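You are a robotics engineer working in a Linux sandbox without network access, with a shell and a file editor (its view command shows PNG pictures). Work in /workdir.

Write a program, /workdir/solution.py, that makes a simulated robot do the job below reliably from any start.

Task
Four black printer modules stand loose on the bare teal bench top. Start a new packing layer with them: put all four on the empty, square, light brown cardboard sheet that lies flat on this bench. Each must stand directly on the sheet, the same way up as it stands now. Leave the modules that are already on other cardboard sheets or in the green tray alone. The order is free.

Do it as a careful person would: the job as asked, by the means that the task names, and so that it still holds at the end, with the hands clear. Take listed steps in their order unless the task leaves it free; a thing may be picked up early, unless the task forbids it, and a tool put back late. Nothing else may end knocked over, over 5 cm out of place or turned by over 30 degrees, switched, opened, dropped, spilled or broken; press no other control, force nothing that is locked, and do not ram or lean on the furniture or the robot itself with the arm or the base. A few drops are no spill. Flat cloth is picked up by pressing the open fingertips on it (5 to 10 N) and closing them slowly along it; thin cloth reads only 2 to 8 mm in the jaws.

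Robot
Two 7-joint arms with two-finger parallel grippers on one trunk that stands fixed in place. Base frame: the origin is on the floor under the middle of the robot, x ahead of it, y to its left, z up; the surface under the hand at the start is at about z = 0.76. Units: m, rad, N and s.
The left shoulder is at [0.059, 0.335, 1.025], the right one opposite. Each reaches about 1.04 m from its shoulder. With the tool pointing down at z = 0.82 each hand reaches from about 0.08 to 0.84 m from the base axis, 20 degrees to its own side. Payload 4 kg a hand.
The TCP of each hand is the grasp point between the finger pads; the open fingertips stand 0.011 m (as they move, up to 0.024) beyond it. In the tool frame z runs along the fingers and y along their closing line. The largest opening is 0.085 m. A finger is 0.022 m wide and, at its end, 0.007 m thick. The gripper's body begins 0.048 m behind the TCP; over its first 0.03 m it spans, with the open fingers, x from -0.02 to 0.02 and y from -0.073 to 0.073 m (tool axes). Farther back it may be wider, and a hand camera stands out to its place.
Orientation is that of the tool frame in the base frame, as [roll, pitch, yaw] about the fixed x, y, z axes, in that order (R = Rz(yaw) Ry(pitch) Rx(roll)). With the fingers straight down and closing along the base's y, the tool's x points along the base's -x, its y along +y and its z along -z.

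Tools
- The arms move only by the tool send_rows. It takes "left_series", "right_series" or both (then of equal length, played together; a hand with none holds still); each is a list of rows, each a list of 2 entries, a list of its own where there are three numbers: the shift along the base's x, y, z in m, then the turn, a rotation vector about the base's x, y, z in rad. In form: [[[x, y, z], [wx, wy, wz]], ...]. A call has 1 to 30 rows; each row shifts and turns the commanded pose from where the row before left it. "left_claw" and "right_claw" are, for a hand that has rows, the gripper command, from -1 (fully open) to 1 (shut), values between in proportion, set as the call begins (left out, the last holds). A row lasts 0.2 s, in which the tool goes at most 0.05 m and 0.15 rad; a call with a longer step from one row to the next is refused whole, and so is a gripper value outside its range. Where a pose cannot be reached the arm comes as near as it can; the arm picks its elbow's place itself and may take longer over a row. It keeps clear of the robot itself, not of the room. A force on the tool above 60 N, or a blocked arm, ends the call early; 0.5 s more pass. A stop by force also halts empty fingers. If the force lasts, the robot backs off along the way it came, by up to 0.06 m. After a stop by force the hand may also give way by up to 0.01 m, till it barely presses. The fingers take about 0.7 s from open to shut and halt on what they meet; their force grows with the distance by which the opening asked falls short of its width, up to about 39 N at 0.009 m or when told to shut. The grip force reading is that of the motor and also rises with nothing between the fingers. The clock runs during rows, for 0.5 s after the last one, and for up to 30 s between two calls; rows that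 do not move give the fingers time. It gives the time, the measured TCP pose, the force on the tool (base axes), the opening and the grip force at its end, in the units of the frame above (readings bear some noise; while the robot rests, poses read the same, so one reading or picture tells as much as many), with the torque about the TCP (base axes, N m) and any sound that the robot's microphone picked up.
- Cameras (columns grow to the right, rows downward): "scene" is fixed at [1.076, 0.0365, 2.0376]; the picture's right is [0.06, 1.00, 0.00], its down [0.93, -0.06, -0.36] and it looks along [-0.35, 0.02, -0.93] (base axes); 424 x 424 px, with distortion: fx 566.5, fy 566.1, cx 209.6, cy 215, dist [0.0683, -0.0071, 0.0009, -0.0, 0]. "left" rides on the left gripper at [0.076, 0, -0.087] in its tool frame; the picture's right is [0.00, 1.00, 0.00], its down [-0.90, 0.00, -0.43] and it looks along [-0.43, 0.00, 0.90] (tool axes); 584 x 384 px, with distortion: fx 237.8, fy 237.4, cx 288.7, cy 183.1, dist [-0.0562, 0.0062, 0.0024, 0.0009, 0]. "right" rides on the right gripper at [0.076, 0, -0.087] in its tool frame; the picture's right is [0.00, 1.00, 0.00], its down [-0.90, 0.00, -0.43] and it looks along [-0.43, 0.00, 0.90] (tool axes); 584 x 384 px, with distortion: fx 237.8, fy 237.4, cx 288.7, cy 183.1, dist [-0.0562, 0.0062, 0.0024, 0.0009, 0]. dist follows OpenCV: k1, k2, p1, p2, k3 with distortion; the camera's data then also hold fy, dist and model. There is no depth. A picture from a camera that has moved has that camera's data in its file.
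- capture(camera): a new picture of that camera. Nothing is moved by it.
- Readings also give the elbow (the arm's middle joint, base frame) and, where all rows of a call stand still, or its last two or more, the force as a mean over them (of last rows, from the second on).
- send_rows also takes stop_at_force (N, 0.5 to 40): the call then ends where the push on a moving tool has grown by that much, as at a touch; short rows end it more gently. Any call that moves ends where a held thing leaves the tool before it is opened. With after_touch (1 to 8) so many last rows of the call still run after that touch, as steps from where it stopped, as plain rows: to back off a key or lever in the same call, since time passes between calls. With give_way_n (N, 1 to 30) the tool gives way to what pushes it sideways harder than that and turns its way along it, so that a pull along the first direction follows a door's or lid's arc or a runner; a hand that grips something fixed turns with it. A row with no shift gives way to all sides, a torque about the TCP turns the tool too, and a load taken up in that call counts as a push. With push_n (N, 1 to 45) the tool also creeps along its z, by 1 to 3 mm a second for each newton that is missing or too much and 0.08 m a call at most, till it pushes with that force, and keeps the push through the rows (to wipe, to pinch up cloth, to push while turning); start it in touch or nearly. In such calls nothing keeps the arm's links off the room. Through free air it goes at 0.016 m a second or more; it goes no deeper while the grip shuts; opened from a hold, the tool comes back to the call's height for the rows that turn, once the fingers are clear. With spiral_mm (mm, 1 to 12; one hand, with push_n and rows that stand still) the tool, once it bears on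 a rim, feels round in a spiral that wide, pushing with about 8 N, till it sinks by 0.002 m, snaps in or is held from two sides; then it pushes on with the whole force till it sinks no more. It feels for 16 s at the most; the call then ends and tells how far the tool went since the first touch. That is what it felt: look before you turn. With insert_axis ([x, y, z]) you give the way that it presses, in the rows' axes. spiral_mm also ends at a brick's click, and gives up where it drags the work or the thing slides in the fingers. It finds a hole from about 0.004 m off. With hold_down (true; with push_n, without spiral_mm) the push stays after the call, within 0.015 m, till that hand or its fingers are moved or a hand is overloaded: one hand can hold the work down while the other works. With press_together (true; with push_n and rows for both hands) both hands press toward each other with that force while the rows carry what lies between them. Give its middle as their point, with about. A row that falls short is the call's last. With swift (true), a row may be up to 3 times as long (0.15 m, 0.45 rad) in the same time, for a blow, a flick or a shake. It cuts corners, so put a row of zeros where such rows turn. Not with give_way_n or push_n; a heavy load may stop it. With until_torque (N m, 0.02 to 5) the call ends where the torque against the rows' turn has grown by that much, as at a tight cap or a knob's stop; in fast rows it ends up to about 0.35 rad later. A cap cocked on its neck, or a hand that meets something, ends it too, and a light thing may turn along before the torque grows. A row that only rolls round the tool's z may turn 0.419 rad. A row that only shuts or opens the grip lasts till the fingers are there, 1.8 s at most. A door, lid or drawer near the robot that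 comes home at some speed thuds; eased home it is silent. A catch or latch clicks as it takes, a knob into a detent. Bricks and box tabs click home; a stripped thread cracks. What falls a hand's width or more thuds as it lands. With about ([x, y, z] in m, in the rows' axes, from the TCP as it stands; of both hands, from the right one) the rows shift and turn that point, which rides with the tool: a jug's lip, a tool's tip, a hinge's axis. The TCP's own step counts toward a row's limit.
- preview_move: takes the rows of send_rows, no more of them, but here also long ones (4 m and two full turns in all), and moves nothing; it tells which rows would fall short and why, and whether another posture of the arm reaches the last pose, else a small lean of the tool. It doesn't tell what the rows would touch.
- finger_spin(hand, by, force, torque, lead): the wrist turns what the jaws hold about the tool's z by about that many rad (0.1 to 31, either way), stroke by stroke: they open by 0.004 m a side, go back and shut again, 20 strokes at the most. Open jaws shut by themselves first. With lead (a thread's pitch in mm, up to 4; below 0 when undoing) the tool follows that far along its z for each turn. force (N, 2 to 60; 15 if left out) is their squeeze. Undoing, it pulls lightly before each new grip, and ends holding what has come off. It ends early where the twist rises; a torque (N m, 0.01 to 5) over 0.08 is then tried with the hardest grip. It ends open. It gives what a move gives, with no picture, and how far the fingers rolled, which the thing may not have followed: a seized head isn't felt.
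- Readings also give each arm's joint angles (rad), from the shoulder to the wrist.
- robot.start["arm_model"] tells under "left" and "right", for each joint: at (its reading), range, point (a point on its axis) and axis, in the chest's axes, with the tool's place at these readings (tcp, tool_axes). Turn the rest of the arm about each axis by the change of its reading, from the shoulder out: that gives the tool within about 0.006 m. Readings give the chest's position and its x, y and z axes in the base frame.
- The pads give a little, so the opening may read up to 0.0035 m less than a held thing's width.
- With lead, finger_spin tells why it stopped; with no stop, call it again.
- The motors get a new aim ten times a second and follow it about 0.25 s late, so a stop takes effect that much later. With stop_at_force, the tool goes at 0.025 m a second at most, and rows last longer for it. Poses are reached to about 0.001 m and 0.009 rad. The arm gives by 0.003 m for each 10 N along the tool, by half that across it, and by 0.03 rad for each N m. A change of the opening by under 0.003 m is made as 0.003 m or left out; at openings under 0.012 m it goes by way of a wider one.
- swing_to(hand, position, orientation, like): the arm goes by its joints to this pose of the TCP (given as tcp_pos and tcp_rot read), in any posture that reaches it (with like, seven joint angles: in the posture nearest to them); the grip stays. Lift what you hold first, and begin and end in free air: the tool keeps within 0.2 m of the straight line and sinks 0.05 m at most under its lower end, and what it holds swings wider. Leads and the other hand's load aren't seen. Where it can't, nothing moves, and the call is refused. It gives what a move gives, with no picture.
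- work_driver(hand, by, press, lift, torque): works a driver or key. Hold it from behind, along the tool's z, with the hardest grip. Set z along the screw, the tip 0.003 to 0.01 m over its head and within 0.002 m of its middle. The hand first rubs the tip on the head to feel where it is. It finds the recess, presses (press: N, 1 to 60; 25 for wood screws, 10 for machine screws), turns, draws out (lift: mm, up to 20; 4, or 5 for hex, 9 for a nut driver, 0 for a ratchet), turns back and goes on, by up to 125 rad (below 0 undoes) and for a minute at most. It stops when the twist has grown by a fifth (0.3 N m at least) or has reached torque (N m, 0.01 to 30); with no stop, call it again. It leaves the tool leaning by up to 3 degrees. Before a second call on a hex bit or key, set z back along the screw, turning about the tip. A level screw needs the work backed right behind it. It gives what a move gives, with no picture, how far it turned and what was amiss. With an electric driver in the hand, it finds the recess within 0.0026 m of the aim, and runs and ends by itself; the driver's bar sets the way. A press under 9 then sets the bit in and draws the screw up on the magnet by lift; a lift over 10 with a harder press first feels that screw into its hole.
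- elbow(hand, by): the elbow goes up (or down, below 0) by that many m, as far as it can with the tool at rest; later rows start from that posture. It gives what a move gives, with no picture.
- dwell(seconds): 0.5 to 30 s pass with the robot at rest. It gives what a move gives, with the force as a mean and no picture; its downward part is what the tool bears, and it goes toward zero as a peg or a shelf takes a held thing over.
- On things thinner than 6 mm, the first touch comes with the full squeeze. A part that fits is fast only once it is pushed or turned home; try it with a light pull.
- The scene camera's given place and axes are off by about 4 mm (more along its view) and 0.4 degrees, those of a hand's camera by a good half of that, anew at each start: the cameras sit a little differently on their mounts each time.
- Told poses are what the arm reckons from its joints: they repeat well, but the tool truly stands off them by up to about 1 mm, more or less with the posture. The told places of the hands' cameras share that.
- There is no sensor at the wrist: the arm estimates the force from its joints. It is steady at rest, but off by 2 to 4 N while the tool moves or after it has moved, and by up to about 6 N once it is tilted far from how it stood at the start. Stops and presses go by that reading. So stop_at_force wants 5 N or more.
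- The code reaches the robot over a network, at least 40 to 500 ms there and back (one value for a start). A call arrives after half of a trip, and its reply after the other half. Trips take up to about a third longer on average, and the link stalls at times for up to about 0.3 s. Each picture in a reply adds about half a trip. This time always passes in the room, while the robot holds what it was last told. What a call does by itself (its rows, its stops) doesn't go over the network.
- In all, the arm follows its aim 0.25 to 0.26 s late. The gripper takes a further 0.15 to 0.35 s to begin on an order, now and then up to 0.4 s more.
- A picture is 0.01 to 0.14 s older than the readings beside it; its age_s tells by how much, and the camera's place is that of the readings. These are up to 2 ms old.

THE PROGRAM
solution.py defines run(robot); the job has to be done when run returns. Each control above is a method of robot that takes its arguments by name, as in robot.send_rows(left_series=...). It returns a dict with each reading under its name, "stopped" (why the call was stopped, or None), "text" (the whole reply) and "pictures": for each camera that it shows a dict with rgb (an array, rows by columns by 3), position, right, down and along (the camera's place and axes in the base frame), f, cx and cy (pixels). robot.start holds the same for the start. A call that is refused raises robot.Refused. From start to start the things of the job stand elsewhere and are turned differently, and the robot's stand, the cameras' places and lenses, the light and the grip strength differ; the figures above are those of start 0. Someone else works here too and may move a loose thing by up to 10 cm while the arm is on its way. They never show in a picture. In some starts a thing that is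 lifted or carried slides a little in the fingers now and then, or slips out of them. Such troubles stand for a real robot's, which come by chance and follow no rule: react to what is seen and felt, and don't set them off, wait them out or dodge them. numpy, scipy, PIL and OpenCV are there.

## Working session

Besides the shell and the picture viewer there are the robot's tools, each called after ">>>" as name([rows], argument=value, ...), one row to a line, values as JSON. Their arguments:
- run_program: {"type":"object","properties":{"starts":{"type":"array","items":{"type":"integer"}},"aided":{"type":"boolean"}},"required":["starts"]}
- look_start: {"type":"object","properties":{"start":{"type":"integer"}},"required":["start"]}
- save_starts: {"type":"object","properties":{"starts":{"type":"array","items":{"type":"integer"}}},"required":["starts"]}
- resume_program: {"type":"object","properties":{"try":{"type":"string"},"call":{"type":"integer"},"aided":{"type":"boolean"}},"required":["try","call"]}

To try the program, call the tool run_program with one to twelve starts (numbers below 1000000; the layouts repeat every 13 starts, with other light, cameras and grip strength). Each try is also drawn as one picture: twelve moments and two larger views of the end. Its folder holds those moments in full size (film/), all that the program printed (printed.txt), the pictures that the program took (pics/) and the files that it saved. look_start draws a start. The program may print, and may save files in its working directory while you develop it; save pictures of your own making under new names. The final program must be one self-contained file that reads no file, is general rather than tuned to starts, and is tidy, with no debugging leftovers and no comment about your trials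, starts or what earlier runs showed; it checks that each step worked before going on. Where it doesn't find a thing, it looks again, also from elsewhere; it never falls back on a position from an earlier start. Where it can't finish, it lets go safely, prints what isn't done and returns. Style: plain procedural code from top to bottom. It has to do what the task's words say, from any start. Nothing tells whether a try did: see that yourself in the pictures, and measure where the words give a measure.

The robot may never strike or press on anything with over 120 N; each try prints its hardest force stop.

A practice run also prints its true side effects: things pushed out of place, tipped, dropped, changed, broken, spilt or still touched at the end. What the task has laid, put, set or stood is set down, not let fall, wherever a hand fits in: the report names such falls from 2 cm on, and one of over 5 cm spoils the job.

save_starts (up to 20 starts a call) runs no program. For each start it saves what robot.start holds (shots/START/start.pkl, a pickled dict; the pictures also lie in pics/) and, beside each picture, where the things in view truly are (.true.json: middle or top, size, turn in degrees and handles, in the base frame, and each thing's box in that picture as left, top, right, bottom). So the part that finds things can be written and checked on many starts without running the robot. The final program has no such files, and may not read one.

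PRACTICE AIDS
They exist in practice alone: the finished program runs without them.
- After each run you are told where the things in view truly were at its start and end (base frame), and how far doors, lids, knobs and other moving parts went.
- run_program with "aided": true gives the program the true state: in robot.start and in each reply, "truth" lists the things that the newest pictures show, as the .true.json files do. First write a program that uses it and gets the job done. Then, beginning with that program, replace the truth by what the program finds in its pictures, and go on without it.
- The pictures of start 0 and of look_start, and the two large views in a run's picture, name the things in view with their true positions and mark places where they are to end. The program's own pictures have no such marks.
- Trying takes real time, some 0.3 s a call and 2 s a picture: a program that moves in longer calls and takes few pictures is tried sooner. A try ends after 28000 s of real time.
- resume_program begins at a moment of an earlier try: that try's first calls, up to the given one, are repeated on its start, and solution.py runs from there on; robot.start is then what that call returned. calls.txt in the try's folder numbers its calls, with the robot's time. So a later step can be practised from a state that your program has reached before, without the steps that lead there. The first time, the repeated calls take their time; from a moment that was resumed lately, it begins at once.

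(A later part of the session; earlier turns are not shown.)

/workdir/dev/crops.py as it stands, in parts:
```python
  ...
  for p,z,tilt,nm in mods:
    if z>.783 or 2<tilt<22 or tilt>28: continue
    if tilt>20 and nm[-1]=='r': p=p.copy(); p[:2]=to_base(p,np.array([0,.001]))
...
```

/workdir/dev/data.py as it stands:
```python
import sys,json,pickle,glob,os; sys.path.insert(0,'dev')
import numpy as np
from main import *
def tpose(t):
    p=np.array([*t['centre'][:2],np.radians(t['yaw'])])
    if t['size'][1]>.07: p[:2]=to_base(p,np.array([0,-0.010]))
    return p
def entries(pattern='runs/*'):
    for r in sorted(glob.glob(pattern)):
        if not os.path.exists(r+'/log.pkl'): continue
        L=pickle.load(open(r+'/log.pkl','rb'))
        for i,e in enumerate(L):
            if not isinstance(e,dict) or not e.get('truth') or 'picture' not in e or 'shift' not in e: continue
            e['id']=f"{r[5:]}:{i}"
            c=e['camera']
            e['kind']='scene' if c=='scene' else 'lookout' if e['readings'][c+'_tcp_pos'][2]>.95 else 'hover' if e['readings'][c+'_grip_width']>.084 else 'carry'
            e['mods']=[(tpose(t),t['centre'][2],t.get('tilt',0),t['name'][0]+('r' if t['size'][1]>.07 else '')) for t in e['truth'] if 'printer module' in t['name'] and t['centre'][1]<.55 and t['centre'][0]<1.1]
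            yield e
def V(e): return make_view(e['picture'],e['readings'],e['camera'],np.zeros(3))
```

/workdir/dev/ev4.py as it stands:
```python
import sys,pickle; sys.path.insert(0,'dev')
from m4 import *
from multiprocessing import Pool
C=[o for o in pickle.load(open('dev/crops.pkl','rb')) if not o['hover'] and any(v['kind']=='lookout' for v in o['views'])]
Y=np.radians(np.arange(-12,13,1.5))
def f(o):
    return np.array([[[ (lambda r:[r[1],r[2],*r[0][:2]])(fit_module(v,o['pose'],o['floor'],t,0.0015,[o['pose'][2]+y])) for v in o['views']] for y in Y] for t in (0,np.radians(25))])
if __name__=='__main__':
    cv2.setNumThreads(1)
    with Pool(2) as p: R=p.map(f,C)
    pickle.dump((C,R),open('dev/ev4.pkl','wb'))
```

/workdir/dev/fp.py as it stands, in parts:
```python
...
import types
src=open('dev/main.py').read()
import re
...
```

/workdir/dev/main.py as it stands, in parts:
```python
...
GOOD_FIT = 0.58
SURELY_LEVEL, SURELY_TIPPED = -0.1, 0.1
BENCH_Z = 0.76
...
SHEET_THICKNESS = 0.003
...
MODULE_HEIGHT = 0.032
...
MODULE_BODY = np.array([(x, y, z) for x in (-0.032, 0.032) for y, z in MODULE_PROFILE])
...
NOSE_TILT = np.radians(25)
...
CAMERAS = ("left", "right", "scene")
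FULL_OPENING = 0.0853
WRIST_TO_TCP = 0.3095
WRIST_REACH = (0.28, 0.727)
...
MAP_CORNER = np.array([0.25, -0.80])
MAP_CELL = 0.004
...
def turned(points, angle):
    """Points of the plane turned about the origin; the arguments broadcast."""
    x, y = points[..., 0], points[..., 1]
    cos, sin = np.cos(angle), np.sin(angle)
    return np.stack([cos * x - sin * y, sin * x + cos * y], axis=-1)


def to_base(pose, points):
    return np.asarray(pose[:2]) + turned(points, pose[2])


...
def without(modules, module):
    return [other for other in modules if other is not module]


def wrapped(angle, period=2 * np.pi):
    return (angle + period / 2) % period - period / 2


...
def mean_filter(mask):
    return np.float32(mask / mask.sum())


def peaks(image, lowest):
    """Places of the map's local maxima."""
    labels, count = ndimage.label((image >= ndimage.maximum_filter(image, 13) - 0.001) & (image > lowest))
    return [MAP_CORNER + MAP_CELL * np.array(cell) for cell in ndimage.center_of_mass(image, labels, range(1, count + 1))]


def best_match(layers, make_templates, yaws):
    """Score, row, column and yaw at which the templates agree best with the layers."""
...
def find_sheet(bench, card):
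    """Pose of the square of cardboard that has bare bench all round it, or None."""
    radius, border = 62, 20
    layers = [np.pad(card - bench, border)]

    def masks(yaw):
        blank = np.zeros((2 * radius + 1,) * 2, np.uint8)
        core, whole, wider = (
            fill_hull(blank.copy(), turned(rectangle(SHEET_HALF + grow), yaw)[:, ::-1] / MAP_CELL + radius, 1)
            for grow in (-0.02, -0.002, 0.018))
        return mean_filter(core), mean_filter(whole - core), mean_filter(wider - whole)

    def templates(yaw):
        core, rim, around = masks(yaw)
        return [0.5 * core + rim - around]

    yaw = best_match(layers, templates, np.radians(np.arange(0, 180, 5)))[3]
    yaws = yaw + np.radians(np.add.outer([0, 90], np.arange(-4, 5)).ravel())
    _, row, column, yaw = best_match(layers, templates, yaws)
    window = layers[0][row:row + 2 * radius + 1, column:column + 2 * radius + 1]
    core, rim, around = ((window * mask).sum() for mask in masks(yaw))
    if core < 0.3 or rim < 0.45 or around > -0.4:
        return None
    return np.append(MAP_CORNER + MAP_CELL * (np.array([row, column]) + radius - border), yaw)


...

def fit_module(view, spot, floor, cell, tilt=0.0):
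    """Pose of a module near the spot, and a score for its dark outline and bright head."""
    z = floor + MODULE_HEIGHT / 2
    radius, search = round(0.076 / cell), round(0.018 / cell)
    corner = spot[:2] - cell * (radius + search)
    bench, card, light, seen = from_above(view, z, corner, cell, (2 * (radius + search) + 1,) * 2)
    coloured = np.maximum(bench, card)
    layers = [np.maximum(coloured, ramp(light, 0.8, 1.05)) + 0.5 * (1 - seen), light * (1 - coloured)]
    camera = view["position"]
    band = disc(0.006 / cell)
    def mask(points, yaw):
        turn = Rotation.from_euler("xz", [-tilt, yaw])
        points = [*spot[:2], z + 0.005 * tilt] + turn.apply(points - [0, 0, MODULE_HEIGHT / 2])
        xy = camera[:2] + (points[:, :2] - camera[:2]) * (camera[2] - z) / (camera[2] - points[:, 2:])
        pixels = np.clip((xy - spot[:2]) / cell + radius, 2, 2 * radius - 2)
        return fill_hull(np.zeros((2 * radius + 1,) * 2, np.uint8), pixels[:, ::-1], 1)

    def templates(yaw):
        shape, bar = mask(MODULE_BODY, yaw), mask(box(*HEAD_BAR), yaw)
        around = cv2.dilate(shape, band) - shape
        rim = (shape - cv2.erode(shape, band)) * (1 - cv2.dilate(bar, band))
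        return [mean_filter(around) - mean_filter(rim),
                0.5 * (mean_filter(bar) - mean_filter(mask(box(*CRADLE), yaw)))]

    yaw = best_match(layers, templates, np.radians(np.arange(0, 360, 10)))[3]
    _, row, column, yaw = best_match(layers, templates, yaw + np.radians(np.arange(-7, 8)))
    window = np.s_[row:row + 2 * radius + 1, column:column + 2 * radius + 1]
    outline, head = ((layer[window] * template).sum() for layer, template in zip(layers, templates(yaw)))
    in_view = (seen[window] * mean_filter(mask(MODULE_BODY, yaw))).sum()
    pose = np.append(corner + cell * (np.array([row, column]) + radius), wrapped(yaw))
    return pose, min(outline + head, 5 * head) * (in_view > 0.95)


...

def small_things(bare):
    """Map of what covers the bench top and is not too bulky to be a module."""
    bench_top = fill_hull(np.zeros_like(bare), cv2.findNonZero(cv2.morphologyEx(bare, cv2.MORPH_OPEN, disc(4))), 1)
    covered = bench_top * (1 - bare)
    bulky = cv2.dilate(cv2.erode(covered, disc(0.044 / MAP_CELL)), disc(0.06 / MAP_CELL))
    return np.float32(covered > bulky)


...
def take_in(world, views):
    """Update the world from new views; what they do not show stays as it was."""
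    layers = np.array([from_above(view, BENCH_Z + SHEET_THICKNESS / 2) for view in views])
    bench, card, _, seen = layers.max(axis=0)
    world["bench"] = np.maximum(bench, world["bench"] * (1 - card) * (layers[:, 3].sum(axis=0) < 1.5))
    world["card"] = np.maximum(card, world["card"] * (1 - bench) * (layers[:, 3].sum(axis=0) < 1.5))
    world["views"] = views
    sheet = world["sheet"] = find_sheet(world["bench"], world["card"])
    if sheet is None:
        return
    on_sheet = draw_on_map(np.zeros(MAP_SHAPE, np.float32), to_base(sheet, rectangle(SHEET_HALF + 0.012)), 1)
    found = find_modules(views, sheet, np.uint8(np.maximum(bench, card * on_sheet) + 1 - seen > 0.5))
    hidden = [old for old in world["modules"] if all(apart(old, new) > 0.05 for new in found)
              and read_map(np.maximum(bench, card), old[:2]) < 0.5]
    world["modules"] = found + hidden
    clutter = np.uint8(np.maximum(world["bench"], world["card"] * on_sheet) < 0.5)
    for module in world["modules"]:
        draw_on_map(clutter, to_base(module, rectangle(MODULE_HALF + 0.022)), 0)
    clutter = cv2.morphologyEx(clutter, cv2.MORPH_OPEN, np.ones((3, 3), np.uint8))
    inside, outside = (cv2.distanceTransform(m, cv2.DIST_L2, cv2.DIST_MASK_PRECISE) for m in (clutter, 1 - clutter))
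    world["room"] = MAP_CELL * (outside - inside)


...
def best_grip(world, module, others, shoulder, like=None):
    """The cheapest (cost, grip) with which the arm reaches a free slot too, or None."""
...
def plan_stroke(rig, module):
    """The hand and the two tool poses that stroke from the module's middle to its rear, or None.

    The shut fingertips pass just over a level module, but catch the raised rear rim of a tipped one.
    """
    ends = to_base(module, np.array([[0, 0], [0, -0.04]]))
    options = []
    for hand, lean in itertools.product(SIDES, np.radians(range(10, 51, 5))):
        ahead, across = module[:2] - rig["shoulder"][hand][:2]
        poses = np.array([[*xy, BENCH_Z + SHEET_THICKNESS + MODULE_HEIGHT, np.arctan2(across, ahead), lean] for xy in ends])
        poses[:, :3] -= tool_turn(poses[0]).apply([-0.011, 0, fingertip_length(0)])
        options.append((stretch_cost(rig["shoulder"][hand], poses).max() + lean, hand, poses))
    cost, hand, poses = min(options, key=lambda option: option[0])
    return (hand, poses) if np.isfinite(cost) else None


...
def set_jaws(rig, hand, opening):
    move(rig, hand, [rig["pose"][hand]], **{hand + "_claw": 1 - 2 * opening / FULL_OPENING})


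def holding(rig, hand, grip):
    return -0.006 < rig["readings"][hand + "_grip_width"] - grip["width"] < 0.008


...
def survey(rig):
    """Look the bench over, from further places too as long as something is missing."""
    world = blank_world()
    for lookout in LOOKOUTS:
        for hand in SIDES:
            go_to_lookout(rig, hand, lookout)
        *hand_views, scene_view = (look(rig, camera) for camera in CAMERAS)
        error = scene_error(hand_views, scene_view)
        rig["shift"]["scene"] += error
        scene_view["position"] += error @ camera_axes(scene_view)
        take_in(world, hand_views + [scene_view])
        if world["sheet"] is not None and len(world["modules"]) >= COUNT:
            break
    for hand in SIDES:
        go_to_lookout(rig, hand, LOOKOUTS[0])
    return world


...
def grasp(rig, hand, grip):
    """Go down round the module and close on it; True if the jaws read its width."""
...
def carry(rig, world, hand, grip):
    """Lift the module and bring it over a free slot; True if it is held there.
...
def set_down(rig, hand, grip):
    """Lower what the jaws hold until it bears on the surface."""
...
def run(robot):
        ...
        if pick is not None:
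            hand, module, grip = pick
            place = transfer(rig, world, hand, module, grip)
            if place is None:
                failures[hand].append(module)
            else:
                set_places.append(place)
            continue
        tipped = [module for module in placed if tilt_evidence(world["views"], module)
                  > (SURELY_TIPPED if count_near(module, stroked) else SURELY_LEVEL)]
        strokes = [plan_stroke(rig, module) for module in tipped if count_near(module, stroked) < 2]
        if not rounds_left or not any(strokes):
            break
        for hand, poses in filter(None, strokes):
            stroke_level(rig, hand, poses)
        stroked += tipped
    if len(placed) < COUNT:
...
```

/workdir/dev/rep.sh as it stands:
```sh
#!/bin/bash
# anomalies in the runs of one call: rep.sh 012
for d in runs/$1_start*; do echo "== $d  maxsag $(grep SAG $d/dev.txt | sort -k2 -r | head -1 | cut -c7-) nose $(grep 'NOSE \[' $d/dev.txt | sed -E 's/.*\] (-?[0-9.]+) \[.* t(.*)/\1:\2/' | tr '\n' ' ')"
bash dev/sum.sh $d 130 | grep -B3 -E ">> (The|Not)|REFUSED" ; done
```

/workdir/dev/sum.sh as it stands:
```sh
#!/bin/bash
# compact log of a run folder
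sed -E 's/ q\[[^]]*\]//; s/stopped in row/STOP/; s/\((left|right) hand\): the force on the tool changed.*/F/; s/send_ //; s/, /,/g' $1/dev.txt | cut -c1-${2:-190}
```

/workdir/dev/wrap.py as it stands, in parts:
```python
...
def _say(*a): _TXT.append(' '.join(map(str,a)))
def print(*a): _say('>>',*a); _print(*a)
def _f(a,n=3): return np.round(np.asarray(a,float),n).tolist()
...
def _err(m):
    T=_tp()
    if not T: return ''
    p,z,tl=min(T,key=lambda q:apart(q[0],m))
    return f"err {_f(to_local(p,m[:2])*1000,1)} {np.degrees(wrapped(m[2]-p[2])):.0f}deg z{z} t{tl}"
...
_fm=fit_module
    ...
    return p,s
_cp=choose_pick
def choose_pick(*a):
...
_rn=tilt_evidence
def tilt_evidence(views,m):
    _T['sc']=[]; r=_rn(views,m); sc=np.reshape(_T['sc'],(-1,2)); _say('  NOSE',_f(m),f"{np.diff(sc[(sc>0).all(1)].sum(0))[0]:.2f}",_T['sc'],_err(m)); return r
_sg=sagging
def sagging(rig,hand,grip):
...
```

```bash
cd /workdir; bash dev/rep.sh 012; grep -h "NOSE \[" runs/012_start20[13]/dev.txt | grep -E "\] 0\." | cut -c1-150
```

```text
== runs/012_start200  maxsag 0.065 False [(1, 0)] nose -0.07:0 -0.37:0 -0.14:0 -0.25:0 -0.22:0 -0.46:0 -0.12:0 -0.23:0 
== runs/012_start201  maxsag 0.050 False [(0, 2)] nose -0.80:0 -0.20:0 -0.25:0 0.20:0 -0.92:0 -0.19:0 -0.23:0 0.20:0 -1.15:0 -0.20:0 -0.29:0 0.20:0 
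  #115 174.9 l n3 [0.451,-0.061,0.826,-0.119,0.175] F[0.1,2.4,1.7] w0.0713
  SAG 0.045 False [(1,0)]
  #117 176.7 l n3 [0.468,-0.02,0.826,-0.119,0.176] F[0.0,1.0,0.3] w0.0573 STOP 3 (left hand): the held thing left the tool; the co
>> The module did not get to its slot; looking again.
--
  NOSE [0.638,0.228,-1.588] -0.20 [1.03,1.01,0.97,0.79,0.0,0.0] err [-0.0,2.0] 0deg z0.779 t0
  NOSE [0.772,0.23,0.0] -0.29 [0.97,0.92,0.87,0.81,0.64,0.46] err [0.0,3.0] 0deg z0.779 t0
  NOSE [0.772,0.102,-1.728] 0.20 [0.82,0.88,0.86,0.79,0.46,0.67] err [-0.4,-1.0] -6deg z0.779 t0
>> Not sure: all modules are on the sheet,but 1 may not stand level.
== runs/012_start202  maxsag 0.099 False [(9, 11)] nose -0.39:0 -0.20:0 -0.33:0 -0.37:0 
  #20 41.2 r n2 [0.644,-0.076,0.827,0.49,0.436] F[0.5,2.4,-1.3] w0.0712
  SAG 0.036 False [(0,0)]
  #22 43.7 r n2 [0.658,-0.038,0.827,0.378,0.438] F[0.8,1.0,-0.9] w0.0415 STOP 2 (right hand): the held thing left the tool; the co
>> The module did not get to its slot; looking again.
== runs/012_start203  maxsag 0.068 False [(0, 0)] nose 0.29:0 -0.22:0 -0.53:0 -0.02:0 0.45:0 -0.22:0 -0.52:0 0.00:0 0.44:0 -0.25:0 -0.54:0 0.02:0 
  NOSE [0.612,0.106,-1.484] -0.25 [1.04,0.97,0.95,0.81,0.89,0.85] err [-0.7,4.1] 1deg z0.779 t0
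  NOSE [0.754,-0.008,1.606] -0.54 [0.98,0.77,0.96,0.72,0.87,0.78] err [1.8,-2.2] -3deg z0.779 t0
  NOSE [0.746,0.114,-1.518] 0.02 [0.88,0.93,0.84,0.8,0.82,0.83] err [0.4,1.0] -1deg z0.779 t0
>> Not sure: all modules are on the sheet,but 1 may not stand level.
== runs/012_start204  maxsag 0.036 False [(1, 7)] nose -1.13:0 -0.29:0 -0.44:0 -0.21:0 
== runs/012_start205  maxsag 0.048 False [(1, 0)] nose -0.26:0 -0.50:0 -0.20:0 -0.21:0 
== runs/012_start206  maxsag 0.032 False [(0, 1)] nose -0.20:0 -0.04:0 -0.21:0 -0.17:0 -0.02:0 -0.21:0 -0.21:0 -0.16:0 
== runs/012_start207  maxsag 0.163 True [(14, 9)] nose -0.22:0 -0.13:0 -0.41:0 -0.16:0 
  SAG 0.146 False [(14,9)]
  #137 173.5 r n4 [0.77,0.002,0.827,0.583,0.783] F[-0.9,-1.7,-1.5] w0.0708
  SAG 0.163 True [(14,9)]
>> The module did not get to its slot; looking again.
== runs/012_start208  maxsag 0.047 False [(0, 5)] nose -0.30:0 -0.40:0 -0.42:0 -0.23:0 
== runs/012_start209  maxsag 0.066 False [(2, 5)] nose -0.23:0 -0.32:0 -0.49:0 -0.79:0 
  #18 33.8 r n2 [0.579,-0.325,0.826,-0.663,0.26] F[0.6,-1.1,0.0] w0.0713
  SAG 0.055 False [(2,7)]
  #20 35.0 r n2 [0.584,-0.287,0.826,-0.663,0.26] F[-0.3,-0.6,-1.1] w0.0644
>> The module did not get to its slot; looking again.
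== runs/012_start210  maxsag 0.065 False [(1, 0)] nose -0.28:0 -0.31:0 -0.26:0 -0.07:0 -0.29:0 -0.33:0 -0.27:0 -0.09:0 
== runs/012_start211  maxsag 0.056 False [(0, 2)] nose -0.11:0 -0.72:0 -0.18:0 -0.04:0 -0.15:0 -0.74:0 -0.09:0 -0.68:0 
  #17 34.0 l n3 [0.907,0.397,0.83,-0.087,0.611] F[0.6,-1.5,0.7] w0.0599
  SAG 0.012 False [(0,0)]
  #19 35.7 l n3 [0.888,0.359,0.83,-0.087,0.613] F[0.6,0.8,-0.3] w0.0344 STOP 3 (left hand): the held thing left the tool; the comm
>> The module did not get to its slot; looking again.
  NOSE [0.772, 0.102, -1.728] 0.20 [0.82, 0.86, 0.85, 0.79, 0.45, 0.67] err [-0.4, -1.0] -6deg z0.779 t0
  NOSE [0.772, 0.102, -1.728] 0.20 [0.83, 0.85, 0.85, 0.79, 0.43, 0.67] err [-0.4, -1.0] -6deg z0.779 t0
  NOSE [0.772, 0.102, -1.728] 0.20 [0.82, 0.88, 0.86, 0.79, 0.46, 0.67] err [-0.4, -1.0] -6deg z0.779 t0
  NOSE [0.62, -0.018, 0.052] 0.29 [1.08, -0.7, 0.82, 1.08, 1.04, 1.07] err [2.1, 0.9] -1deg z0.779 t0
  NOSE [0.62, -0.018, 0.052] 0.45 [1.08, -0.65, 0.67, 1.09, 1.04, 1.07] err [2.1, 0.9] -1deg z0.779 t0
  NOSE [0.746, 0.114, -1.518] 0.00 [0.9, 0.94, 0.86, 0.8, 0.82, 0.84] err [0.4, 1.0] -1deg z0.779 t0
  NOSE [0.62, -0.018, 0.052] 0.44 [1.08, -0.68, 0.69, 1.1, 1.04, 1.07] err [2.1, 0.9] -1deg z0.779 t0
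  NOSE [0.746, 0.114, -1.518] 0.02 [0.88, 0.93, 0.84, 0.8, 0.82, 0.83] err [0.4, 1.0] -1deg z0.779 t0
```

```bash
cd /workdir; sed -i 's/^    if z>.783 or 2<tilt<22/    if z<.7785 and tilt<2 or z>.783 or 2<tilt<22/' dev/crops.py; time python dev/crops.py; time python dev/ev4.py; cat > dev/ev5.py <<'E'
import pickle,numpy as np
C,R=pickle.load(open('dev/ev4.pkl','rb'))
def rep(name,fn):
    d=np.array([fn(o,r) for o,r in zip(C,R)]); t=np.array([o['tilt']>20 for o in C])
    lo=np.sort(d[t])[0]
    print(f"{name:16s} tilted",np.sort(d[t])[:6].round(2),t.sum(),'| level',np.sort(d[~t])[::-1][:8].round(2),(~t).sum(),'median',np.median(d[t]).round(2),np.median(d[~t]).round(2))
H=lambda o:[v['kind']=='lookout' for v in o['views']]
for w in (1,.5,.25,0):
  S=lambda r:r[...,0]+w*r[...,1]
  rep(f'free w{w}',lambda o,r:np.diff(S(r).max(1).sum(-1))[0])
  rep(f'free hands w{w}',lambda o,r:np.diff(S(r)[...,H(o)].max(1).sum(-1))[0])
  rep(f'yaw w{w}',lambda o,r:np.diff(S(r).sum(-1).max(1))[0])
  rep(f'yaw hands w{w}',lambda o,r:np.diff(S(r)[...,H(o)].sum(-1).max(1))[0])
E
python dev/ev5.py
```

```text
Counter({(False, False, 3): 150, (False, True, 3): 19, (False, False, 2): 12, (False, False, 1): 10, (False, True, 2): 6, (True, False, 1): 4, (True, True, 1): 3, (False, True, 1): 3})
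free w1          tilted [0.06 0.1  0.12 0.13 0.18 0.19] 25 | level [0.16 0.13 0.11 0.09 0.08 0.08 0.06 0.04] 164 median 0.27 -0.26
free hands w1    tilted [0.08 0.09 0.12 0.15 0.16 0.17] 25 | level [ 0.07  0.07  0.02  0.01  0.    0.   -0.01 -0.01] 164 median 0.22 -0.23
yaw w1           tilted [0.08 0.11 0.12 0.13 0.18 0.22] 25 | level [0.24 0.17 0.17 0.17 0.17 0.15 0.11 0.06] 164 median 0.28 -0.26
yaw hands w1     tilted [0.08 0.1  0.16 0.18 0.18 0.18] 25 | level [0.15 0.1  0.07 0.06 0.06 0.05 0.05 0.03] 164 median 0.23 -0.24
free w0.5        tilted [-0.01  0.06  0.06  0.07  0.1   0.12] 25 | level [ 0.03 -0.01 -0.01 -0.03 -0.04 -0.04 -0.05 -0.06] 164 median 0.19 -0.24
free hands w0.5  tilted [0.04 0.06 0.07 0.1  0.1  0.11] 25 | level [-0.01 -0.02 -0.04 -0.05 -0.05 -0.07 -0.07 -0.08] 164 median 0.18 -0.22
yaw w0.5         tilted [-0.01  0.05  0.07  0.09  0.11  0.12] 25 | level [ 0.1   0.06  0.06  0.05  0.04  0.03  0.02 -0.03] 164 median 0.24 -0.27
yaw hands w0.5   tilted [0.04 0.06 0.09 0.09 0.11 0.12] 25 | level [ 0.05  0.03  0.02  0.   -0.   -0.   -0.01 -0.03] 164 median 0.19 -0.23
free w0.25       tilted [-0.04  0.03  0.03  0.05  0.05  0.08] 25 | level [-0.02 -0.02 -0.04 -0.06 -0.07 -0.07 -0.08 -0.09] 164 median 0.14 -0.23
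free hands w0.25 tilted [0.01 0.02 0.04 0.08 0.09 0.09] 25 | level [-0.02 -0.04 -0.04 -0.06 -0.06 -0.06 -0.06 -0.07] 164 median 0.12 -0.2
yaw w0.25        tilted [-0.06  0.02  0.03  0.04  0.08  0.08] 25 | level [ 0.04  0.01  0.01 -0.   -0.01 -0.02 -0.03 -0.04] 164 median 0.19 -0.24
yaw hands w0.25  tilted [0.01 0.04 0.04 0.06 0.07 0.08] 25 | level [ 0.01 -0.   -0.01 -0.03 -0.03 -0.03 -0.04 -0.04] 164 median 0.14 -0.2
free w0          tilted [-0.08 -0.05 -0.01 -0.01  0.02  0.04] 25 | level [ 0.06  0.02 -0.01 -0.03 -0.03 -0.04 -0.05 -0.06] 164 median 0.09 -0.2
free hands w0    tilted [-0.03 -0.01  0.    0.03  0.06  0.06] 25 | level [ 0.07  0.03  0.02  0.01 -0.01 -0.02 -0.02 -0.03] 164 median 0.09 -0.17
yaw w0           tilted [-0.1  -0.05  0.    0.01  0.05  0.05] 25 | level [ 0.05  0.02 -0.   -0.03 -0.03 -0.04 -0.05 -0.05] 164 median 0.13 -0.21
yaw hands w0     tilted [-0.02 -0.    0.03  0.03  0.04  0.05] 25 | level [ 0.06  0.02  0.02  0.01 -0.02 -0.02 -0.03 -0.03] 164 median 0.09 -0.18
real	0m33.977s
user	0m29.774s
sys	0m4.011s

real	0m26.594s
user	0m51.606s
sys	0m0.282s
```

```bash
cd /workdir; python - <<'E'
s=open('dev/main.py').read()
def rep(a,b):
    global s
    assert s.count(a)==1,(s.count(a),a)
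    s=s.replace(a,b)
rep('''def fit_module(view, spot, floor, cell, tilt=0.0):
    """Pose of a module near the spot, and a score for its dark outline and bright head."""''',
'''def match_module(view, spot, floor, cell, yaws, tilt=0.0):
    """Best pose of a module near the spot, with scores for its dark outline and for its bright head.

    Both scores are zero if the module is not wholly in view.
    """''')
rep('''    yaw = best_match(layers, templates, np.radians(np.arange(0, 360, 10)))[3]
    _, row, column, yaw = best_match(layers, templates, yaw + np.radians(np.arange(-7, 8)))
    window = np.s_''','''    _, row, column, yaw = best_match(layers, templates, yaws)
    window = np.s_''')
a=s.index("    in_view = (seen[window]"); b=s.index("def small_things(")
s=s[:a]+'''    in_view = (seen[window] * mean_filter(mask(MODULE_BODY, yaw))).sum() > 0.95
    pose = np.append(corner + cell * (np.array([row, column]) + radius), wrapped(yaw))
    return pose, outline * in_view, head * in_view


def fit_module(view, spot, floor, cell):
    """Pose and score of an upright module near the spot, however it is turned."""
    yaw = match_module(view, spot, floor, cell, np.radians(np.arange(0, 360, 10)))[0][2]
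    pose, outline, head = match_module(view, spot, floor, cell, yaw + np.radians(np.arange(-7, 8)))
    return pose, min(outline + head, 5 * head)


def tilt_evidence(views, module):
    """How much better a module resting on its nose explains the views than a level one."""
    floor, yaws = BENCH_Z + SHEET_THICKNESS, module[2] + np.radians(np.arange(-15, 16, 1.5))
    scores = np.array([[match_module(view, module, floor, 0.0015, yaws, tilt)[1:] for tilt in (0, NOSE_TILT)]
                       for view in views]) @ [1, 0.5]
    level, tipped = scores[(scores > 0).all(axis=1)].sum(axis=0)
    return tipped - level


'''+s[b:]
rep("SURELY_LEVEL, SURELY_TIPPED = -0.1, 0.1","SURELY_LEVEL, SURELY_TIPPED = -0.06, 0.02")
rep('''    world["views"] = views
''','')
rep('''        take_in(world, hand_views + [scene_view])
''','''        take_in(world, hand_views + [scene_view])
        world.setdefault("first_views", hand_views)
''')
rep('tilt_evidence(world["views"], module)','tilt_evidence(world["first_views"], module)')
open('dev/main.py','w').write(s)
w=open('dev/wrap.py').read()
a=w.index("def fit_module("); b=w.index("_cp=choose_pick")
w=w[:a]+'''def fit_module(view,spot,floor,cell):
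    p,s=_fm(view,spot,floor,cell)
    if cell<0.0012: _say('  FIT',_f(p),f'{s:.2f}',_err(p))
    return p,s
'''+w[b:]
a=w.index("    _T['sc']=[]; r=_rn"); b=w.index("_sg=sagging")
w=w[:a]+'''    r=_rn(views,m); _say('  NOSE',_f(m),f"{r:.2f} []",_err(m)); return r
'''+w[b:]
open('dev/wrap.py','w').write(w)
E
awk 'length>120{print FILENAME": "FNR": "length}' dev/main.py; python -m pyflakes dev/main.py 2>&1 | head; sed -n '/^def survey/,$p' dev/main.py
```

```text
dev/main.py: 266: 122
dev/main.py: 595: 124
python3.13: No module named pyflakes
def survey(rig):
    """Look the bench over, from further places too as long as something is missing."""
    world = blank_world()
    for lookout in LOOKOUTS:
        for hand in SIDES:
            go_to_lookout(rig, hand, lookout)
        *hand_views, scene_view = (look(rig, camera) for camera in CAMERAS)
        error = scene_error(hand_views, scene_view)
        rig["shift"]["scene"] += error
        scene_view["position"] += error @ camera_axes(scene_view)
        take_in(world, hand_views + [scene_view])
        world.setdefault("first_views", hand_views)
        if world["sheet"] is not None and len(world["modules"]) >= COUNT:
            break
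    for hand in SIDES:
        go_to_lookout(rig, hand, LOOKOUTS[0])
    return world


# ---------------------------------------------------------------- the steps of one round

def aim(rig, world, hand, module, grip):
    """Hover before the module and correct by the hand camera. Gives the grip, or None if it is not there."""
    others = world["modules"] = without(world["modules"], module)
    draw_on_map(world["bench"], to_base(module, rectangle(MODULE_HALF + 0.022)), 1)
    hover = backed_off(grip["pose"], HOVER)
    if not move(rig, hand, [raised(hover, 0.09), hover]):
        return None
    for _ in range(4):
        module, score = fit_module(look(rig, hand), module, floor_under(world["sheet"], module), 0.001)
        choice = best_grip(world, module, others, rig["shoulder"][hand], like=grip)
        if score < GOOD_FIT or choice is None:
            return None
        change = choice[1]["pose"] - grip["pose"]
        grip = choice[1]
        if not move(rig, hand, [backed_off(grip["pose"], HOVER)], 0.02):
            return None
        if np.linalg.norm(change[:2]) < 0.008 and abs(change[3]) < 0.1:
            return grip
    return None


def grasp(rig, hand, grip):
    """Go down round the module and close on it; True if the jaws read its width."""
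    if grip["opening"] < FULL_OPENING:
        set_jaws(rig, hand, grip["opening"])
    if not move(rig, hand, [grip["pose"]], 0.005, stop_at_force=10):
        return False
    set_jaws(rig, hand, 0)
    return holding(rig, hand, grip)


def carry_along(rig, hand, grip, waypoints, step):
    """Follow the waypoints at carrying height; True if the module stayed well seated.

    The hold is checked after each short leg, as a module that hangs low would sweep the sheet along.
    """
    level = [np.array([*pose[:2], BENCH_Z + grip["height"] + CARRY_GAP, *pose[3:]]) for pose in waypoints]
    for pose in divided(rig["pose"][hand], level, CARRY_LEG, 0.5)[1:]:
        if not move(rig, hand, [pose], step) or not holding(rig, hand, grip) or sagging(rig, hand, grip):
            return False
    return True


def carry(rig, world, hand, grip):
    """Lift the module and bring it over a free slot; True if it is held there.

    The bench is looked at again before and after the route, as things may have been moved.
    """
    here, shoulder = grip["pose"], rig["shoulder"][hand]
    if not carry_along(rig, hand, grip, [here], 0.008):
        return False
    for _ in range(5):
        take_in(world, [look(rig, camera) for camera in CAMERAS])
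        if world["sheet"] is None:
            return False
        places = set_down_poses(world, world["modules"], shoulder, grip)
        if any(apart(here, pose) < 0.012 and abs(here[3] - pose[3]) < 0.1 for _, pose in places):
            return True
        plan = plan_delivery(world, world["modules"], shoulder, grip, here)
        if plan is None or not carry_along(rig, hand, grip, plan[1], 0.02):
            return False
        here = plan[1][-1]
    return False


def set_down(rig, hand, grip):
    """Lower what the jaws hold until it bears on the surface."""
    pose = rig["pose"][hand].copy()
    pose[2] = BENCH_Z + grip["height"] - 0.004
    for force in (6, 10):
        move(rig, hand, [pose], 0.002, stop_at_force=force)
        if rig["pose"][hand][2] < BENCH_Z + SHEET_THICKNESS + grip["height"] + 0.003:
            break


def let_go(rig, hand, grip):
    """Open, draw back along the fingers and rise clear."""
    set_jaws(rig, hand, grip["opening"])
    back = backed_off(rig["pose"][hand], HOVER)
    move(rig, hand, [back], 0.015)
    move(rig, hand, [raised(back, 0.13)], **{hand + "_claw": -1})


def transfer(rig, world, hand, module, grip):
    """Move one module onto the sheet. Gives where it was set down, or None; the hand ends empty and clear."""
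    grip = aim(rig, world, hand, module, grip)
    if grip is None:
        print("The module is not where it stood; looking again.")
        move(rig, hand, [raised(rig["pose"][hand], 0.13)])
        return None
    place = None
    if not grasp(rig, hand, grip):
        print("The grip failed; looking again.")
    elif carry(rig, world, hand, grip):
        set_down(rig, hand, grip)
        place = rig["pose"][hand][:2] if holding(rig, hand, grip) else None
    else:
        print("The module did not get to its slot; looking again.")
        if holding(rig, hand, grip):
            set_down(rig, hand, grip)
    let_go(rig, hand, grip)
    return place


def stroke_level(rig, hand, poses):
    """Stroke over a module that rests on its nose, so that it rocks back."""
    print("A module may rest on its nose; stroking it level.")
    if move(rig, hand, [raised(poses[0], 0.13), raised(poses[0], 0.02)], **{hand + "_claw": 1}):
        move(rig, hand, poses, 0.003, stop_at_force=8)
    move(rig, hand, [raised(rig["pose"][hand], 0.13)], 0.02)
    set_jaws(rig, hand, FULL_OPENING)
    go_to_lookout(rig, hand, LOOKOUTS[0])


def run(robot):
    start = robot.start
    chest, chest_axes = np.array(start["chest position"]), np.array(start["chest axes"])
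    rig = {"robot": robot, "readings": start, "shift": {camera: np.zeros(3) for camera in CAMERAS},
           "pose": {hand: measured_pose(start, hand) for hand in SIDES},
           "shots": {hand: [(start["pictures"][hand], *tool_frame(start, hand))] for hand in SIDES},
           "shoulder": {hand: chest + start["arm_model"][hand]["point"][1] @ chest_axes for hand in SIDES}}
    set_places, stroked, failures = [], [], {hand: [] for hand in SIDES}
    for rounds_left in range(MAX_ROUNDS, -1, -1):
        world = survey(rig)
        if world["sheet"] is None:
            print("Not done: the square cardboard sheet was not found.")
            return
        placed = [module for module in world["modules"] if stands_on(world["sheet"], module)]
        # A module that fell onto the sheet is taken up again and set down properly.
        settled = [module for module in placed if count_near(module, set_places)]
        waiting = [module for module in world["modules"] if all(module is not other for other in settled)]
        pick = choose_pick(rig, world, waiting, failures) if rounds_left and len(settled) < COUNT else None
        if pick is not None:
            hand, module, grip = pick
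            place = transfer(rig, world, hand, module, grip)
            if place is None:
                failures[hand].append(module)
            else:
                set_places.append(place)
            continue
        tipped = [module for module in placed if tilt_evidence(world["first_views"], module)
                  > (SURELY_TIPPED if count_near(module, stroked) else SURELY_LEVEL)]
        strokes = [plan_stroke(rig, module) for module in tipped if count_near(module, stroked) < 2]
        if not rounds_left or not any(strokes):
            break
        for hand, poses in filter(None, strokes):
            stroke_level(rig, hand, poses)
        stroked += tipped
    if len(placed) < COUNT:
        print(f"Not done: only {len(placed)} of the {COUNT} modules stand on the sheet.")
    elif tipped:
        print(f"Not sure: all modules are on the sheet, but {len(tipped)} may not stand level.")
    else:
        print("Done: all four modules stand on the sheet.")
```

```bash
cd /workdir; cat > dev/dist.py <<'E'
from data import *
for r in sorted(glob.glob('runs/0*')):
    if r<'runs/006': continue
    prev=None; seen=set()
    for e in entries(r):
        if e['camera']!='scene': continue
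        T=[(t['name'],np.array(t['centre'])) for t in e['truth'] if 'centre' in t]
        if prev:
            for n,c in T:
                same=[np.linalg.norm(c-d) for m,d in prev if m==n]
                if not same or min(same)<.004: continue
                if 'printer module' in n:
                    sh=[d for m,d in T if m.startswith('square')]
                    if c[2]>.777: continue
                key=(n,tuple(c.round(2)))
                if key not in seen: seen.add(key); print(e['id'],n,c,round(min(same),3))
            prev=prev+T
        else: prev=T
E
python dev/dist.py | cut -c1-110 | head -50; grep -h ROUTE runs/01[012]*/dev.txt | awk '{print int($2+.5)}' | sort -n | uniq -c; bash dev/sum.sh runs/012_start209 130 | grep -A3 "#20 "
```

```text
006_start1:26 small module board [0.862 0.59  0.786] 0.557
006_start1:26 small module board [0.93  0.588 0.786] 0.558
006_start1:26 small module board [0.997 0.59  0.786] 0.572
006_start1:36 black screw [1.009 0.034 0.767] 0.032
006_start1:36 black screw [1.014 0.025 0.767] 0.034
006_start1:36 black screw [1.02  0.028 0.767] 0.037
006_start1:36 black screw [1.02  0.022 0.767] 0.031
006_start2:9 black screw [0.536 0.343 0.765] 0.55
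006_start2:9 black screw [0.529 0.341 0.765] 0.555
006_start2:16 black screw [0.976 0.022 0.767] 0.006
006_start2:29 square cardboard sheet [0.757 0.142 0.761] 0.11
006_start2:29 printer module [0.906 0.046 0.776] 0.025
006_start2:29 spare screw tray [0.705 0.363 0.767] 0.014
006_start2:32 square cardboard sheet [0.798 0.15  0.761] 0.042
006_start2:32 printer module [0.946 0.053 0.777] 0.041
006_start2:32 spare screw tray [0.706 0.368 0.767] 0.005
006_start2:49 black screw [1.009 0.035 0.767] 0.006
006_start2:49 black screw [1.025 0.031 0.767] 0.006
006_start2:52 small module board [0.941 0.054 0.761] 0.05
006_start2:52 black screw [1.031 0.018 0.771] 0.006
006_start2:52 black screw [1.033 0.011 0.771] 0.012
006_start2:52 black screw [1.042 0.014 0.772] 0.014
006_start2:52 black screw [ 1.03  -0.006  0.771] 0.026
006_start2:52 black screw [ 1.037 -0.002  0.771] 0.025
006_start2:52 black screw [ 1.045 -0.011  0.771] 0.036
006_start3:16 black screw [1.026 0.072 0.767] 0.006
006_start3:16 black screw [1.075 0.037 0.767] 0.035
006_start3:16 black screw [1.075 0.062 0.767] 0.011
006_start3:16 black screw [1.059 0.084 0.767] 0.006
006_start3:40 black screw [1.081 0.068 0.771] 0.009
006_start3:40 black screw [1.087 0.047 0.771] 0.008
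006_start3:40 black screw [1.092 0.063 0.772] 0.018
006_start3:40 black screw [1.095 0.039 0.771] 0.016
006_start3:40 black screw [1.101 0.048 0.772] 0.022
006_start4:19 black screw [0.536 0.343 0.765] 0.545
006_start4:19 black screw [0.539 0.351 0.765] 0.547
006_start4:19 black screw [0.536 0.357 0.765] 0.553
006_start4:19 black screw [0.529 0.359 0.765] 0.56
006_start4:26 black screw [1.02  0.028 0.767] 0.006
006_start4:26 black screw [1.025 0.025 0.767] 0.006
006_start5:9 small module board [0.884 0.048 0.761] 0.543
006_start5:36 black screw [ 1.025 -0.013  0.767] 0.035
006_start5:36 black screw [ 1.031 -0.022  0.767] 0.045
006_start5:36 black screw [ 1.03  -0.01   0.767] 0.034
006_start5:36 black screw [ 1.036 -0.019  0.767] 0.044
006_start6:39 small module board [0.93  0.638 0.786] 0.486
006_start6:39 small module board [0.862 0.64  0.786] 0.491
006_start6:39 small module board [0.997 0.64  0.786] 0.494
006_start6:39 small module board [1.063 0.64  0.786] 0.508
007_start10:26 black screw [1.025 0.075 0.767] 0.006
      1 -2
      1 -1
     74 0
      6 1
  #20 35.0 r n2 [0.584,-0.287,0.826,-0.663,0.26] F[-0.3,-0.6,-1.1] w0.0644
>> The module did not get to its slot; looking again.
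  #21 36.2 r n1 [0.584,-0.287,0.826,-0.663,0.26] F[0.3,-1.7,-0.5] w0.0848
  #22 37.6 r n4 [0.572,-0.277,0.884,-0.663,0.262] F[0.7,0.2,-3.9] w0.0848Exception ignored on flushing sys.stdout:
BrokenPipeError: [Errno 32] Broken pipe
```

```bash
cd /workdir; python dev/dist.py | grep -vE "black screw|module board|006_start2" | cut -c1-110 | head -50; for s in 201 202 207 209 211; do echo == $s; bash dev/sum.sh runs/012_start$s 200 | grep -A9 ">> The module" | grep -E "WORLD|FIT|PICK" | cut -c1-150;  done
```

```text
008_start1:39 square cardboard sheet [0.566 0.06  0.761] 0.105
008_start1:42 square cardboard sheet [ 0.406 -0.051  0.761] 0.195
008_start1:45 square cardboard sheet [ 0.402 -0.056  0.761] 0.006
008_start1:45 printer module [0.474 0.101 0.776] 0.005
012_start201:61 printer module [ 0.452 -0.047  0.776] 0.102
012_start209:12 printer module [ 0.583 -0.294  0.776] 0.107
012_start211:11 printer module [0.917 0.358 0.776] 0.075
== 201
WORLD [0.706,0.164,-0.017] [[0.456,-0.046,-1.658],[0.636,0.106,-0.017],[0.774,0.228,0.0],[0.774,0.102,-1.606]] 1.1s
PICK left [0.456,-0.046,-1.658] {'pose': [0.456,-0.046,0.784,-0.087,0.262],'height': 0.024,'width': 0.071,'opening': 0.085,'module': [0.0,0.0,-1.571]}
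  FIT [0.454,-0.047,-1.693] 1.14 err [-0.2,2.0] 0deg z0.776 t0
== 202
WORLD [0.742,0.108,0.157] [[0.674,-0.032,1.885],[0.936,-0.036,0.471],[0.954,0.192,0.593],[0.936,0.082,-1.571]] 1.1s
PICK right [0.674,-0.032,1.885] {'pose': [0.674,-0.032,0.788,0.314,0.436],'height': 0.025,'width': 0.071,'opening': 0.085,'module': [0.0,0.0,-4.712]} 
  FIT [0.677,-0.031,1.92] 1.14 err [-1.3,-0.6] -1deg z0.779 t8
== 207
WORLD [0.658,0.068,1.937] [[0.63,-0.016,-1.222],[0.772,0.004,-0.995],[0.58,0.106,-2.758],[0.7,0.154,-1.204]] 1.0s
PICK right [0.772,0.004,-0.995] {'pose': [0.772,0.004,0.788,0.576,0.349],'height': 0.025,'width': 0.071,'opening': 0.085,'module': [0.0,0.0,-1.571]} 0
== 209
WORLD [0.678,0.052,1.623] [[0.886,0.28,-0.873],[0.586,-0.292,0.96],[0.888,0.042,1.902],[0.889,-0.123,1.623]] 1.1s
PICK right [0.586,-0.292,0.96] {'pose': [0.586,-0.292,0.784,-0.611,0.262],'height': 0.024,'width': 0.071,'opening': 0.085,'module': [0.0,0.0,-4.712]} 
  FIT [0.585,-0.294,0.908] 1.16 err [1.2,-1.6] 0deg z0.776 t0
== 211
WORLD [0.782,0.116,0.524] [[0.916,0.358,2.862],[0.89,-0.074,0.0],[0.488,-0.068,2.775],[0.978,0.16,1.588]] 1.1s
PICK left [0.916,0.358,2.862] {'pose': [0.916,0.358,0.788,-0.279,0.611],'height': 0.028,'width': 0.057,'opening': 0.075,'module': [0.0,0.0,-3.142]} 1.
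  FIT [0.919,0.358,2.897] 1.14 err [-1.9,-0.5] 0deg z0.776 t0
```

```bash
cd /workdir; python - <<'E'
s=open('dev/main.py').read()
def rep(a,b):
    global s
    assert s.count(a)==1,(s.count(a),a)
    s=s.replace(a,b)
rep('''    place = None
    if not grasp(rig, hand, grip):
        print("The grip failed; looking again.")
    elif carry(rig, world, hand, grip):
        set_down(rig, hand, grip)
        place = rig["pose"][hand][:2] if holding(rig, hand, grip) else None
    else:
        print("The module did not get to its slot; looking again.")
        if holding(rig, hand, grip):
            set_down(rig, hand, grip)
''','''    place = None
    if not grasp(rig, hand, grip):
        print("The grip failed; looking again.")
    elif carry(rig, world, hand, grip):
        set_down(rig, hand, grip)
        place = rig["pose"][hand][:2] if holding(rig, hand, grip) else None
    else:
        print("The module slipped or did not get to its slot; looking again.")
        set_jaws(rig, hand, 0)
        if rig["readings"][hand + "_grip_width"] > EMPTY_OPENING:
            set_down(rig, hand, grip)
''')
rep("FULL_OPENING = 0.0853\n","FULL_OPENING, EMPTY_OPENING = 0.0853, 0.01\n")
rep('''    return [MAP_CORNER + MAP_CELL * np.array(cell) for cell in ndimage.center_of_mass(image, labels, range(1, count + 1))]
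''','''    cells = ndimage.center_of_mass(image, labels, range(1, count + 1))
    return [MAP_CORNER + MAP_CELL * np.array(cell) for cell in cells]
''')
rep('''    ends = to_base(module, np.array([[0, 0], [0, -0.04]]))
''','''    ends = to_base(module, np.array([[0, 0], [0, -0.04]]))
    z = BENCH_Z + SHEET_THICKNESS + MODULE_HEIGHT
''')
rep("np.array([[*xy, BENCH_Z + SHEET_THICKNESS + MODULE_HEIGHT, np.arctan2","np.array([[*xy, z, np.arctan2")
open('dev/main.py','w').write(s)
E
cat > dev/fake.py <<'E'

# ---- experiment: stale beliefs, as if things had been moved
_tr=transfer; _N=[0]
def transfer(rig,world,hand,module,grip):
    k=_N[0]; _N[0]+=1
    d={0:(-.03,.07,.5),2:(-.012,.028,.3),4:(-.02,-.035,1.2)}.get(k)
    if d:
        module+=d; grip=best_grip(world,module,without(world['modules'],module),rig['shoulder'][hand])[1]; _say('FAKE module',d)
    return _tr(rig,world,hand,module,grip)
_ti2=take_in; _M=[0]
def take_in(world,views):
    import sys
    _ti2(world,views)
    f=sys._getframe(1)
    if f.f_code.co_name=='carry' and f.f_locals['_']==0:
        _M[0]+=1
        if _M[0]==1:
            for k in('bench','card','room'): world[k]=np.roll(world[k],(-8,-18),(0,1))
            world['sheet']=world['sheet']+[-.032,-.072,0]; _say('FAKE sheet')
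E
cat dev/main.py dev/wrap.py dev/fake.py > solution.py; awk 'length>120' dev/main.py
```

```text
(no output)
```

>>> run_program(starts=[220,221,222], aided=true)

```text
start 220: the program ran to its end; ended at 231 s after 176 calls; force stops 0; side effects: none; picture: runs/013_start220/film.png
truly, at the start (base frame, m): printer module middle [0.517, -0.343, 0.776], turned -77.0 degrees; square cardboard sheet middle [0.656, 0.064, 0.761], turned -69.0 degrees; printer module middle [0.923, 0.345, 0.776], turned -120.0 degrees; printer module middle [0.892, 0.034, 0.776], turned 175.0 degrees; tested printer module middle [0.892, -0.101, 0.776], turned -32.0 degrees; screw jar lid middle [0.53, 0.35, 0.814], turned -90.0 degrees; screw jar middle [0.53, 0.35, 0.789], turned -90.0 degrees; spare screw tray middle [0.7, 0.35, 0.767], turned -90.0 degrees
truly, at the end (base frame, m): printer module middle [0.625, -0.023, 0.779], turned -68.0 degrees; square cardboard sheet middle [0.656, 0.064, 0.761], turned -69.0 degrees; printer module middle [0.692, 0.149, 0.779], turned -70.0 degrees; printer module middle [0.577, 0.093, 0.779], turned -159.0 degrees; tested printer module middle [0.741, 0.024, 0.779], turned -69.0 degrees; screw jar lid middle [0.53, 0.35, 0.814], turned -90.0 degrees; screw jar middle [0.53, 0.35, 0.789], turned -90.0 degrees; spare screw tray middle [0.7, 0.35, 0.767], turned -90.0 degrees; cardboard offcut middle [0.73, -0.362, 0.761], turned -91.0 degrees; screwdriver cord middle [0.807, -0.388, 0.766]
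truly, parts that move: supply switch turns from -11 (shut) to 11 (open) degrees: 11 at the start, 11 to 11 on the way, 11 at the end; screwdriver speed dial turns from -50 (shut) to 50 (open) degrees: 50 at the start, 50 to 50 on the way, 50 at the end; start lever turns from 0 (shut) to 5 (open) degrees: -0 at the start, -0 to -0 on the way, -0 at the end; screwdriver bit turns from 0 (shut) to 360 (open) degrees: 0 at the start, 0 to 0 on the way, 0 at the end; direction switch slides from 0 (shut) to 8 (open) mm: -0 at the start, -0 to -0 on the way, -0 at the end
The module is not where it stood; looking again.
The module is not where it stood; looking again.
The module is not where it stood; looking again.
Done: all four modules stand on the sheet.

start 221: the program ran to its end; ended at 244 s after 176 calls; force stops 0; side effects: none; picture: runs/013_start221/film.png
truly, at the start (base frame, m): printer module middle [0.598, -0.169, 0.776], turned 104.0 degrees; square cardboard sheet middle [0.678, 0.065, 0.761], turned -90.0 degrees; printer module middle [0.869, 0.318, 0.776], turned -167.0 degrees; printer module middle [0.872, 0.057, 0.776], turned -155.0 degrees; tested printer module middle [0.889, -0.067, 0.776], turned -131.0 degrees; screw jar lid middle [0.53, 0.35, 0.814], turned -90.0 degrees; screw jar middle [0.53, 0.35, 0.789], turned -90.0 degrees; spare screw tray middle [0.7, 0.35, 0.767], turned -90.0 degrees; cardboard offcut middle [0.73, -0.362, 0.761], turned -91.0 degrees; screwdriver cord middle [0.807, -0.388, 0.766]
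truly, at the end (base frame, m): printer module middle [0.616, 0.0, 0.779], turned 90.0 degrees; square cardboard sheet middle [0.678, 0.065, 0.761], turned -90.0 degrees; printer module middle [0.618, 0.133, 0.779], turned -179.0 degrees; printer module middle [0.743, 0.122, 0.779], turned -179.0 degrees; tested printer module middle [0.744, -0.004, 0.779], turned -90.0 degrees; screw jar lid middle [0.53, 0.35, 0.814], turned -90.0 degrees; screw jar middle [0.53, 0.35, 0.789], turned -90.0 degrees; spare screw tray middle [0.7, 0.35, 0.767], turned -90.0 degrees; cardboard offcut middle [0.73, -0.362, 0.761], turned -91.0 degrees; screwdriver cord middle [0.807, -0.388, 0.766]
truly, parts that move: start lever turns from 0 (shut) to 5 (open) degrees: -0 at the start, -0 to -0 on the way, -0 at the end; direction switch slides from 0 (shut) to 8 (open) mm: -0 at the start, -0 to -0 on the way, -0 at the end; screwdriver bit turns from 0 (shut) to 360 (open) degrees: 0 at the start, 0 to 0 on the way, 0 at the end
The module is not where it stood; looking again.
The module is not where it stood; looking again.
The module is not where it stood; looking again.
The module slipped or did not get to its slot; looking again.
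Done: all four modules stand on the sheet.

start 222: the program ran to its end; ended at 214 s after 177 calls; force stops 0; side effects: none; picture: runs/013_start222/film.png
truly, at the start (base frame, m): printer module middle [0.567, -0.4, 0.776], turned 52.0 degrees; square cardboard sheet middle [0.671, 0.052, 0.761], turned 92.0 degrees; printer module middle [0.882, 0.278, 0.776], turned -51.0 degrees; printer module middle [0.876, 0.037, 0.776], turned 109.0 degrees; tested printer module middle [0.886, -0.125, 0.776], turned 93.0 degrees; screw jar lid middle [0.53, 0.35, 0.814], turned -90.0 degrees; screw jar middle [0.53, 0.35, 0.789], turned -90.0 degrees; spare screw tray middle [0.7, 0.35, 0.767], turned -90.0 degrees; cardboard offcut middle [0.73, -0.362, 0.761], turned -91.0 degrees; small module board middle [0.866, 0.034, 0.761], turned 109.0 degrees
truly, at the end (base frame, m): printer module middle [0.608, 0.117, 0.779], turned 92.0 degrees; square cardboard sheet middle [0.671, 0.052, 0.761], turned 92.0 degrees; printer module middle [0.736, 0.123, 0.779], turned -88.0 degrees; printer module middle [0.728, -0.018, 0.779], turned 93.0 degrees; tested printer module middle [0.613, -0.023, 0.779], turned 92.0 degrees; screw jar lid middle [0.53, 0.35, 0.814], turned -90.0 degrees; screw jar middle [0.53, 0.35, 0.789], turned -90.0 degrees; spare screw tray middle [0.7, 0.35, 0.767], turned -90.0 degrees; cardboard offcut middle [0.73, -0.362, 0.761], turned -91.0 degrees; screwdriver cord middle [0.807, -0.388, 0.766]
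truly, parts that move: supply switch turns from -11 (shut) to 11 (open) degrees: 11 at the start, 11 to 11 on the way, 11 at the end; screwdriver speed dial turns from -50 (shut) to 50 (open) degrees: 50 at the start, 50 to 50 on the way, 50 at the end; start lever turns from 0 (shut) to 5 (open) degrees: -0 at the start, -0 to -0 on the way, -0 at the end; screwdriver bit turns from 0 (shut) to 360 (open) degrees: 0 at the start, 0 to 0 on the way, 0 at the end; direction switch slides from 0 (shut) to 8 (open) mm: -0 at the start, -0 to -0 on the way, -0 at the end
The module is not where it stood; looking again.
The module is not where it stood; looking again.
Done: all four modules stand on the sheet.
```

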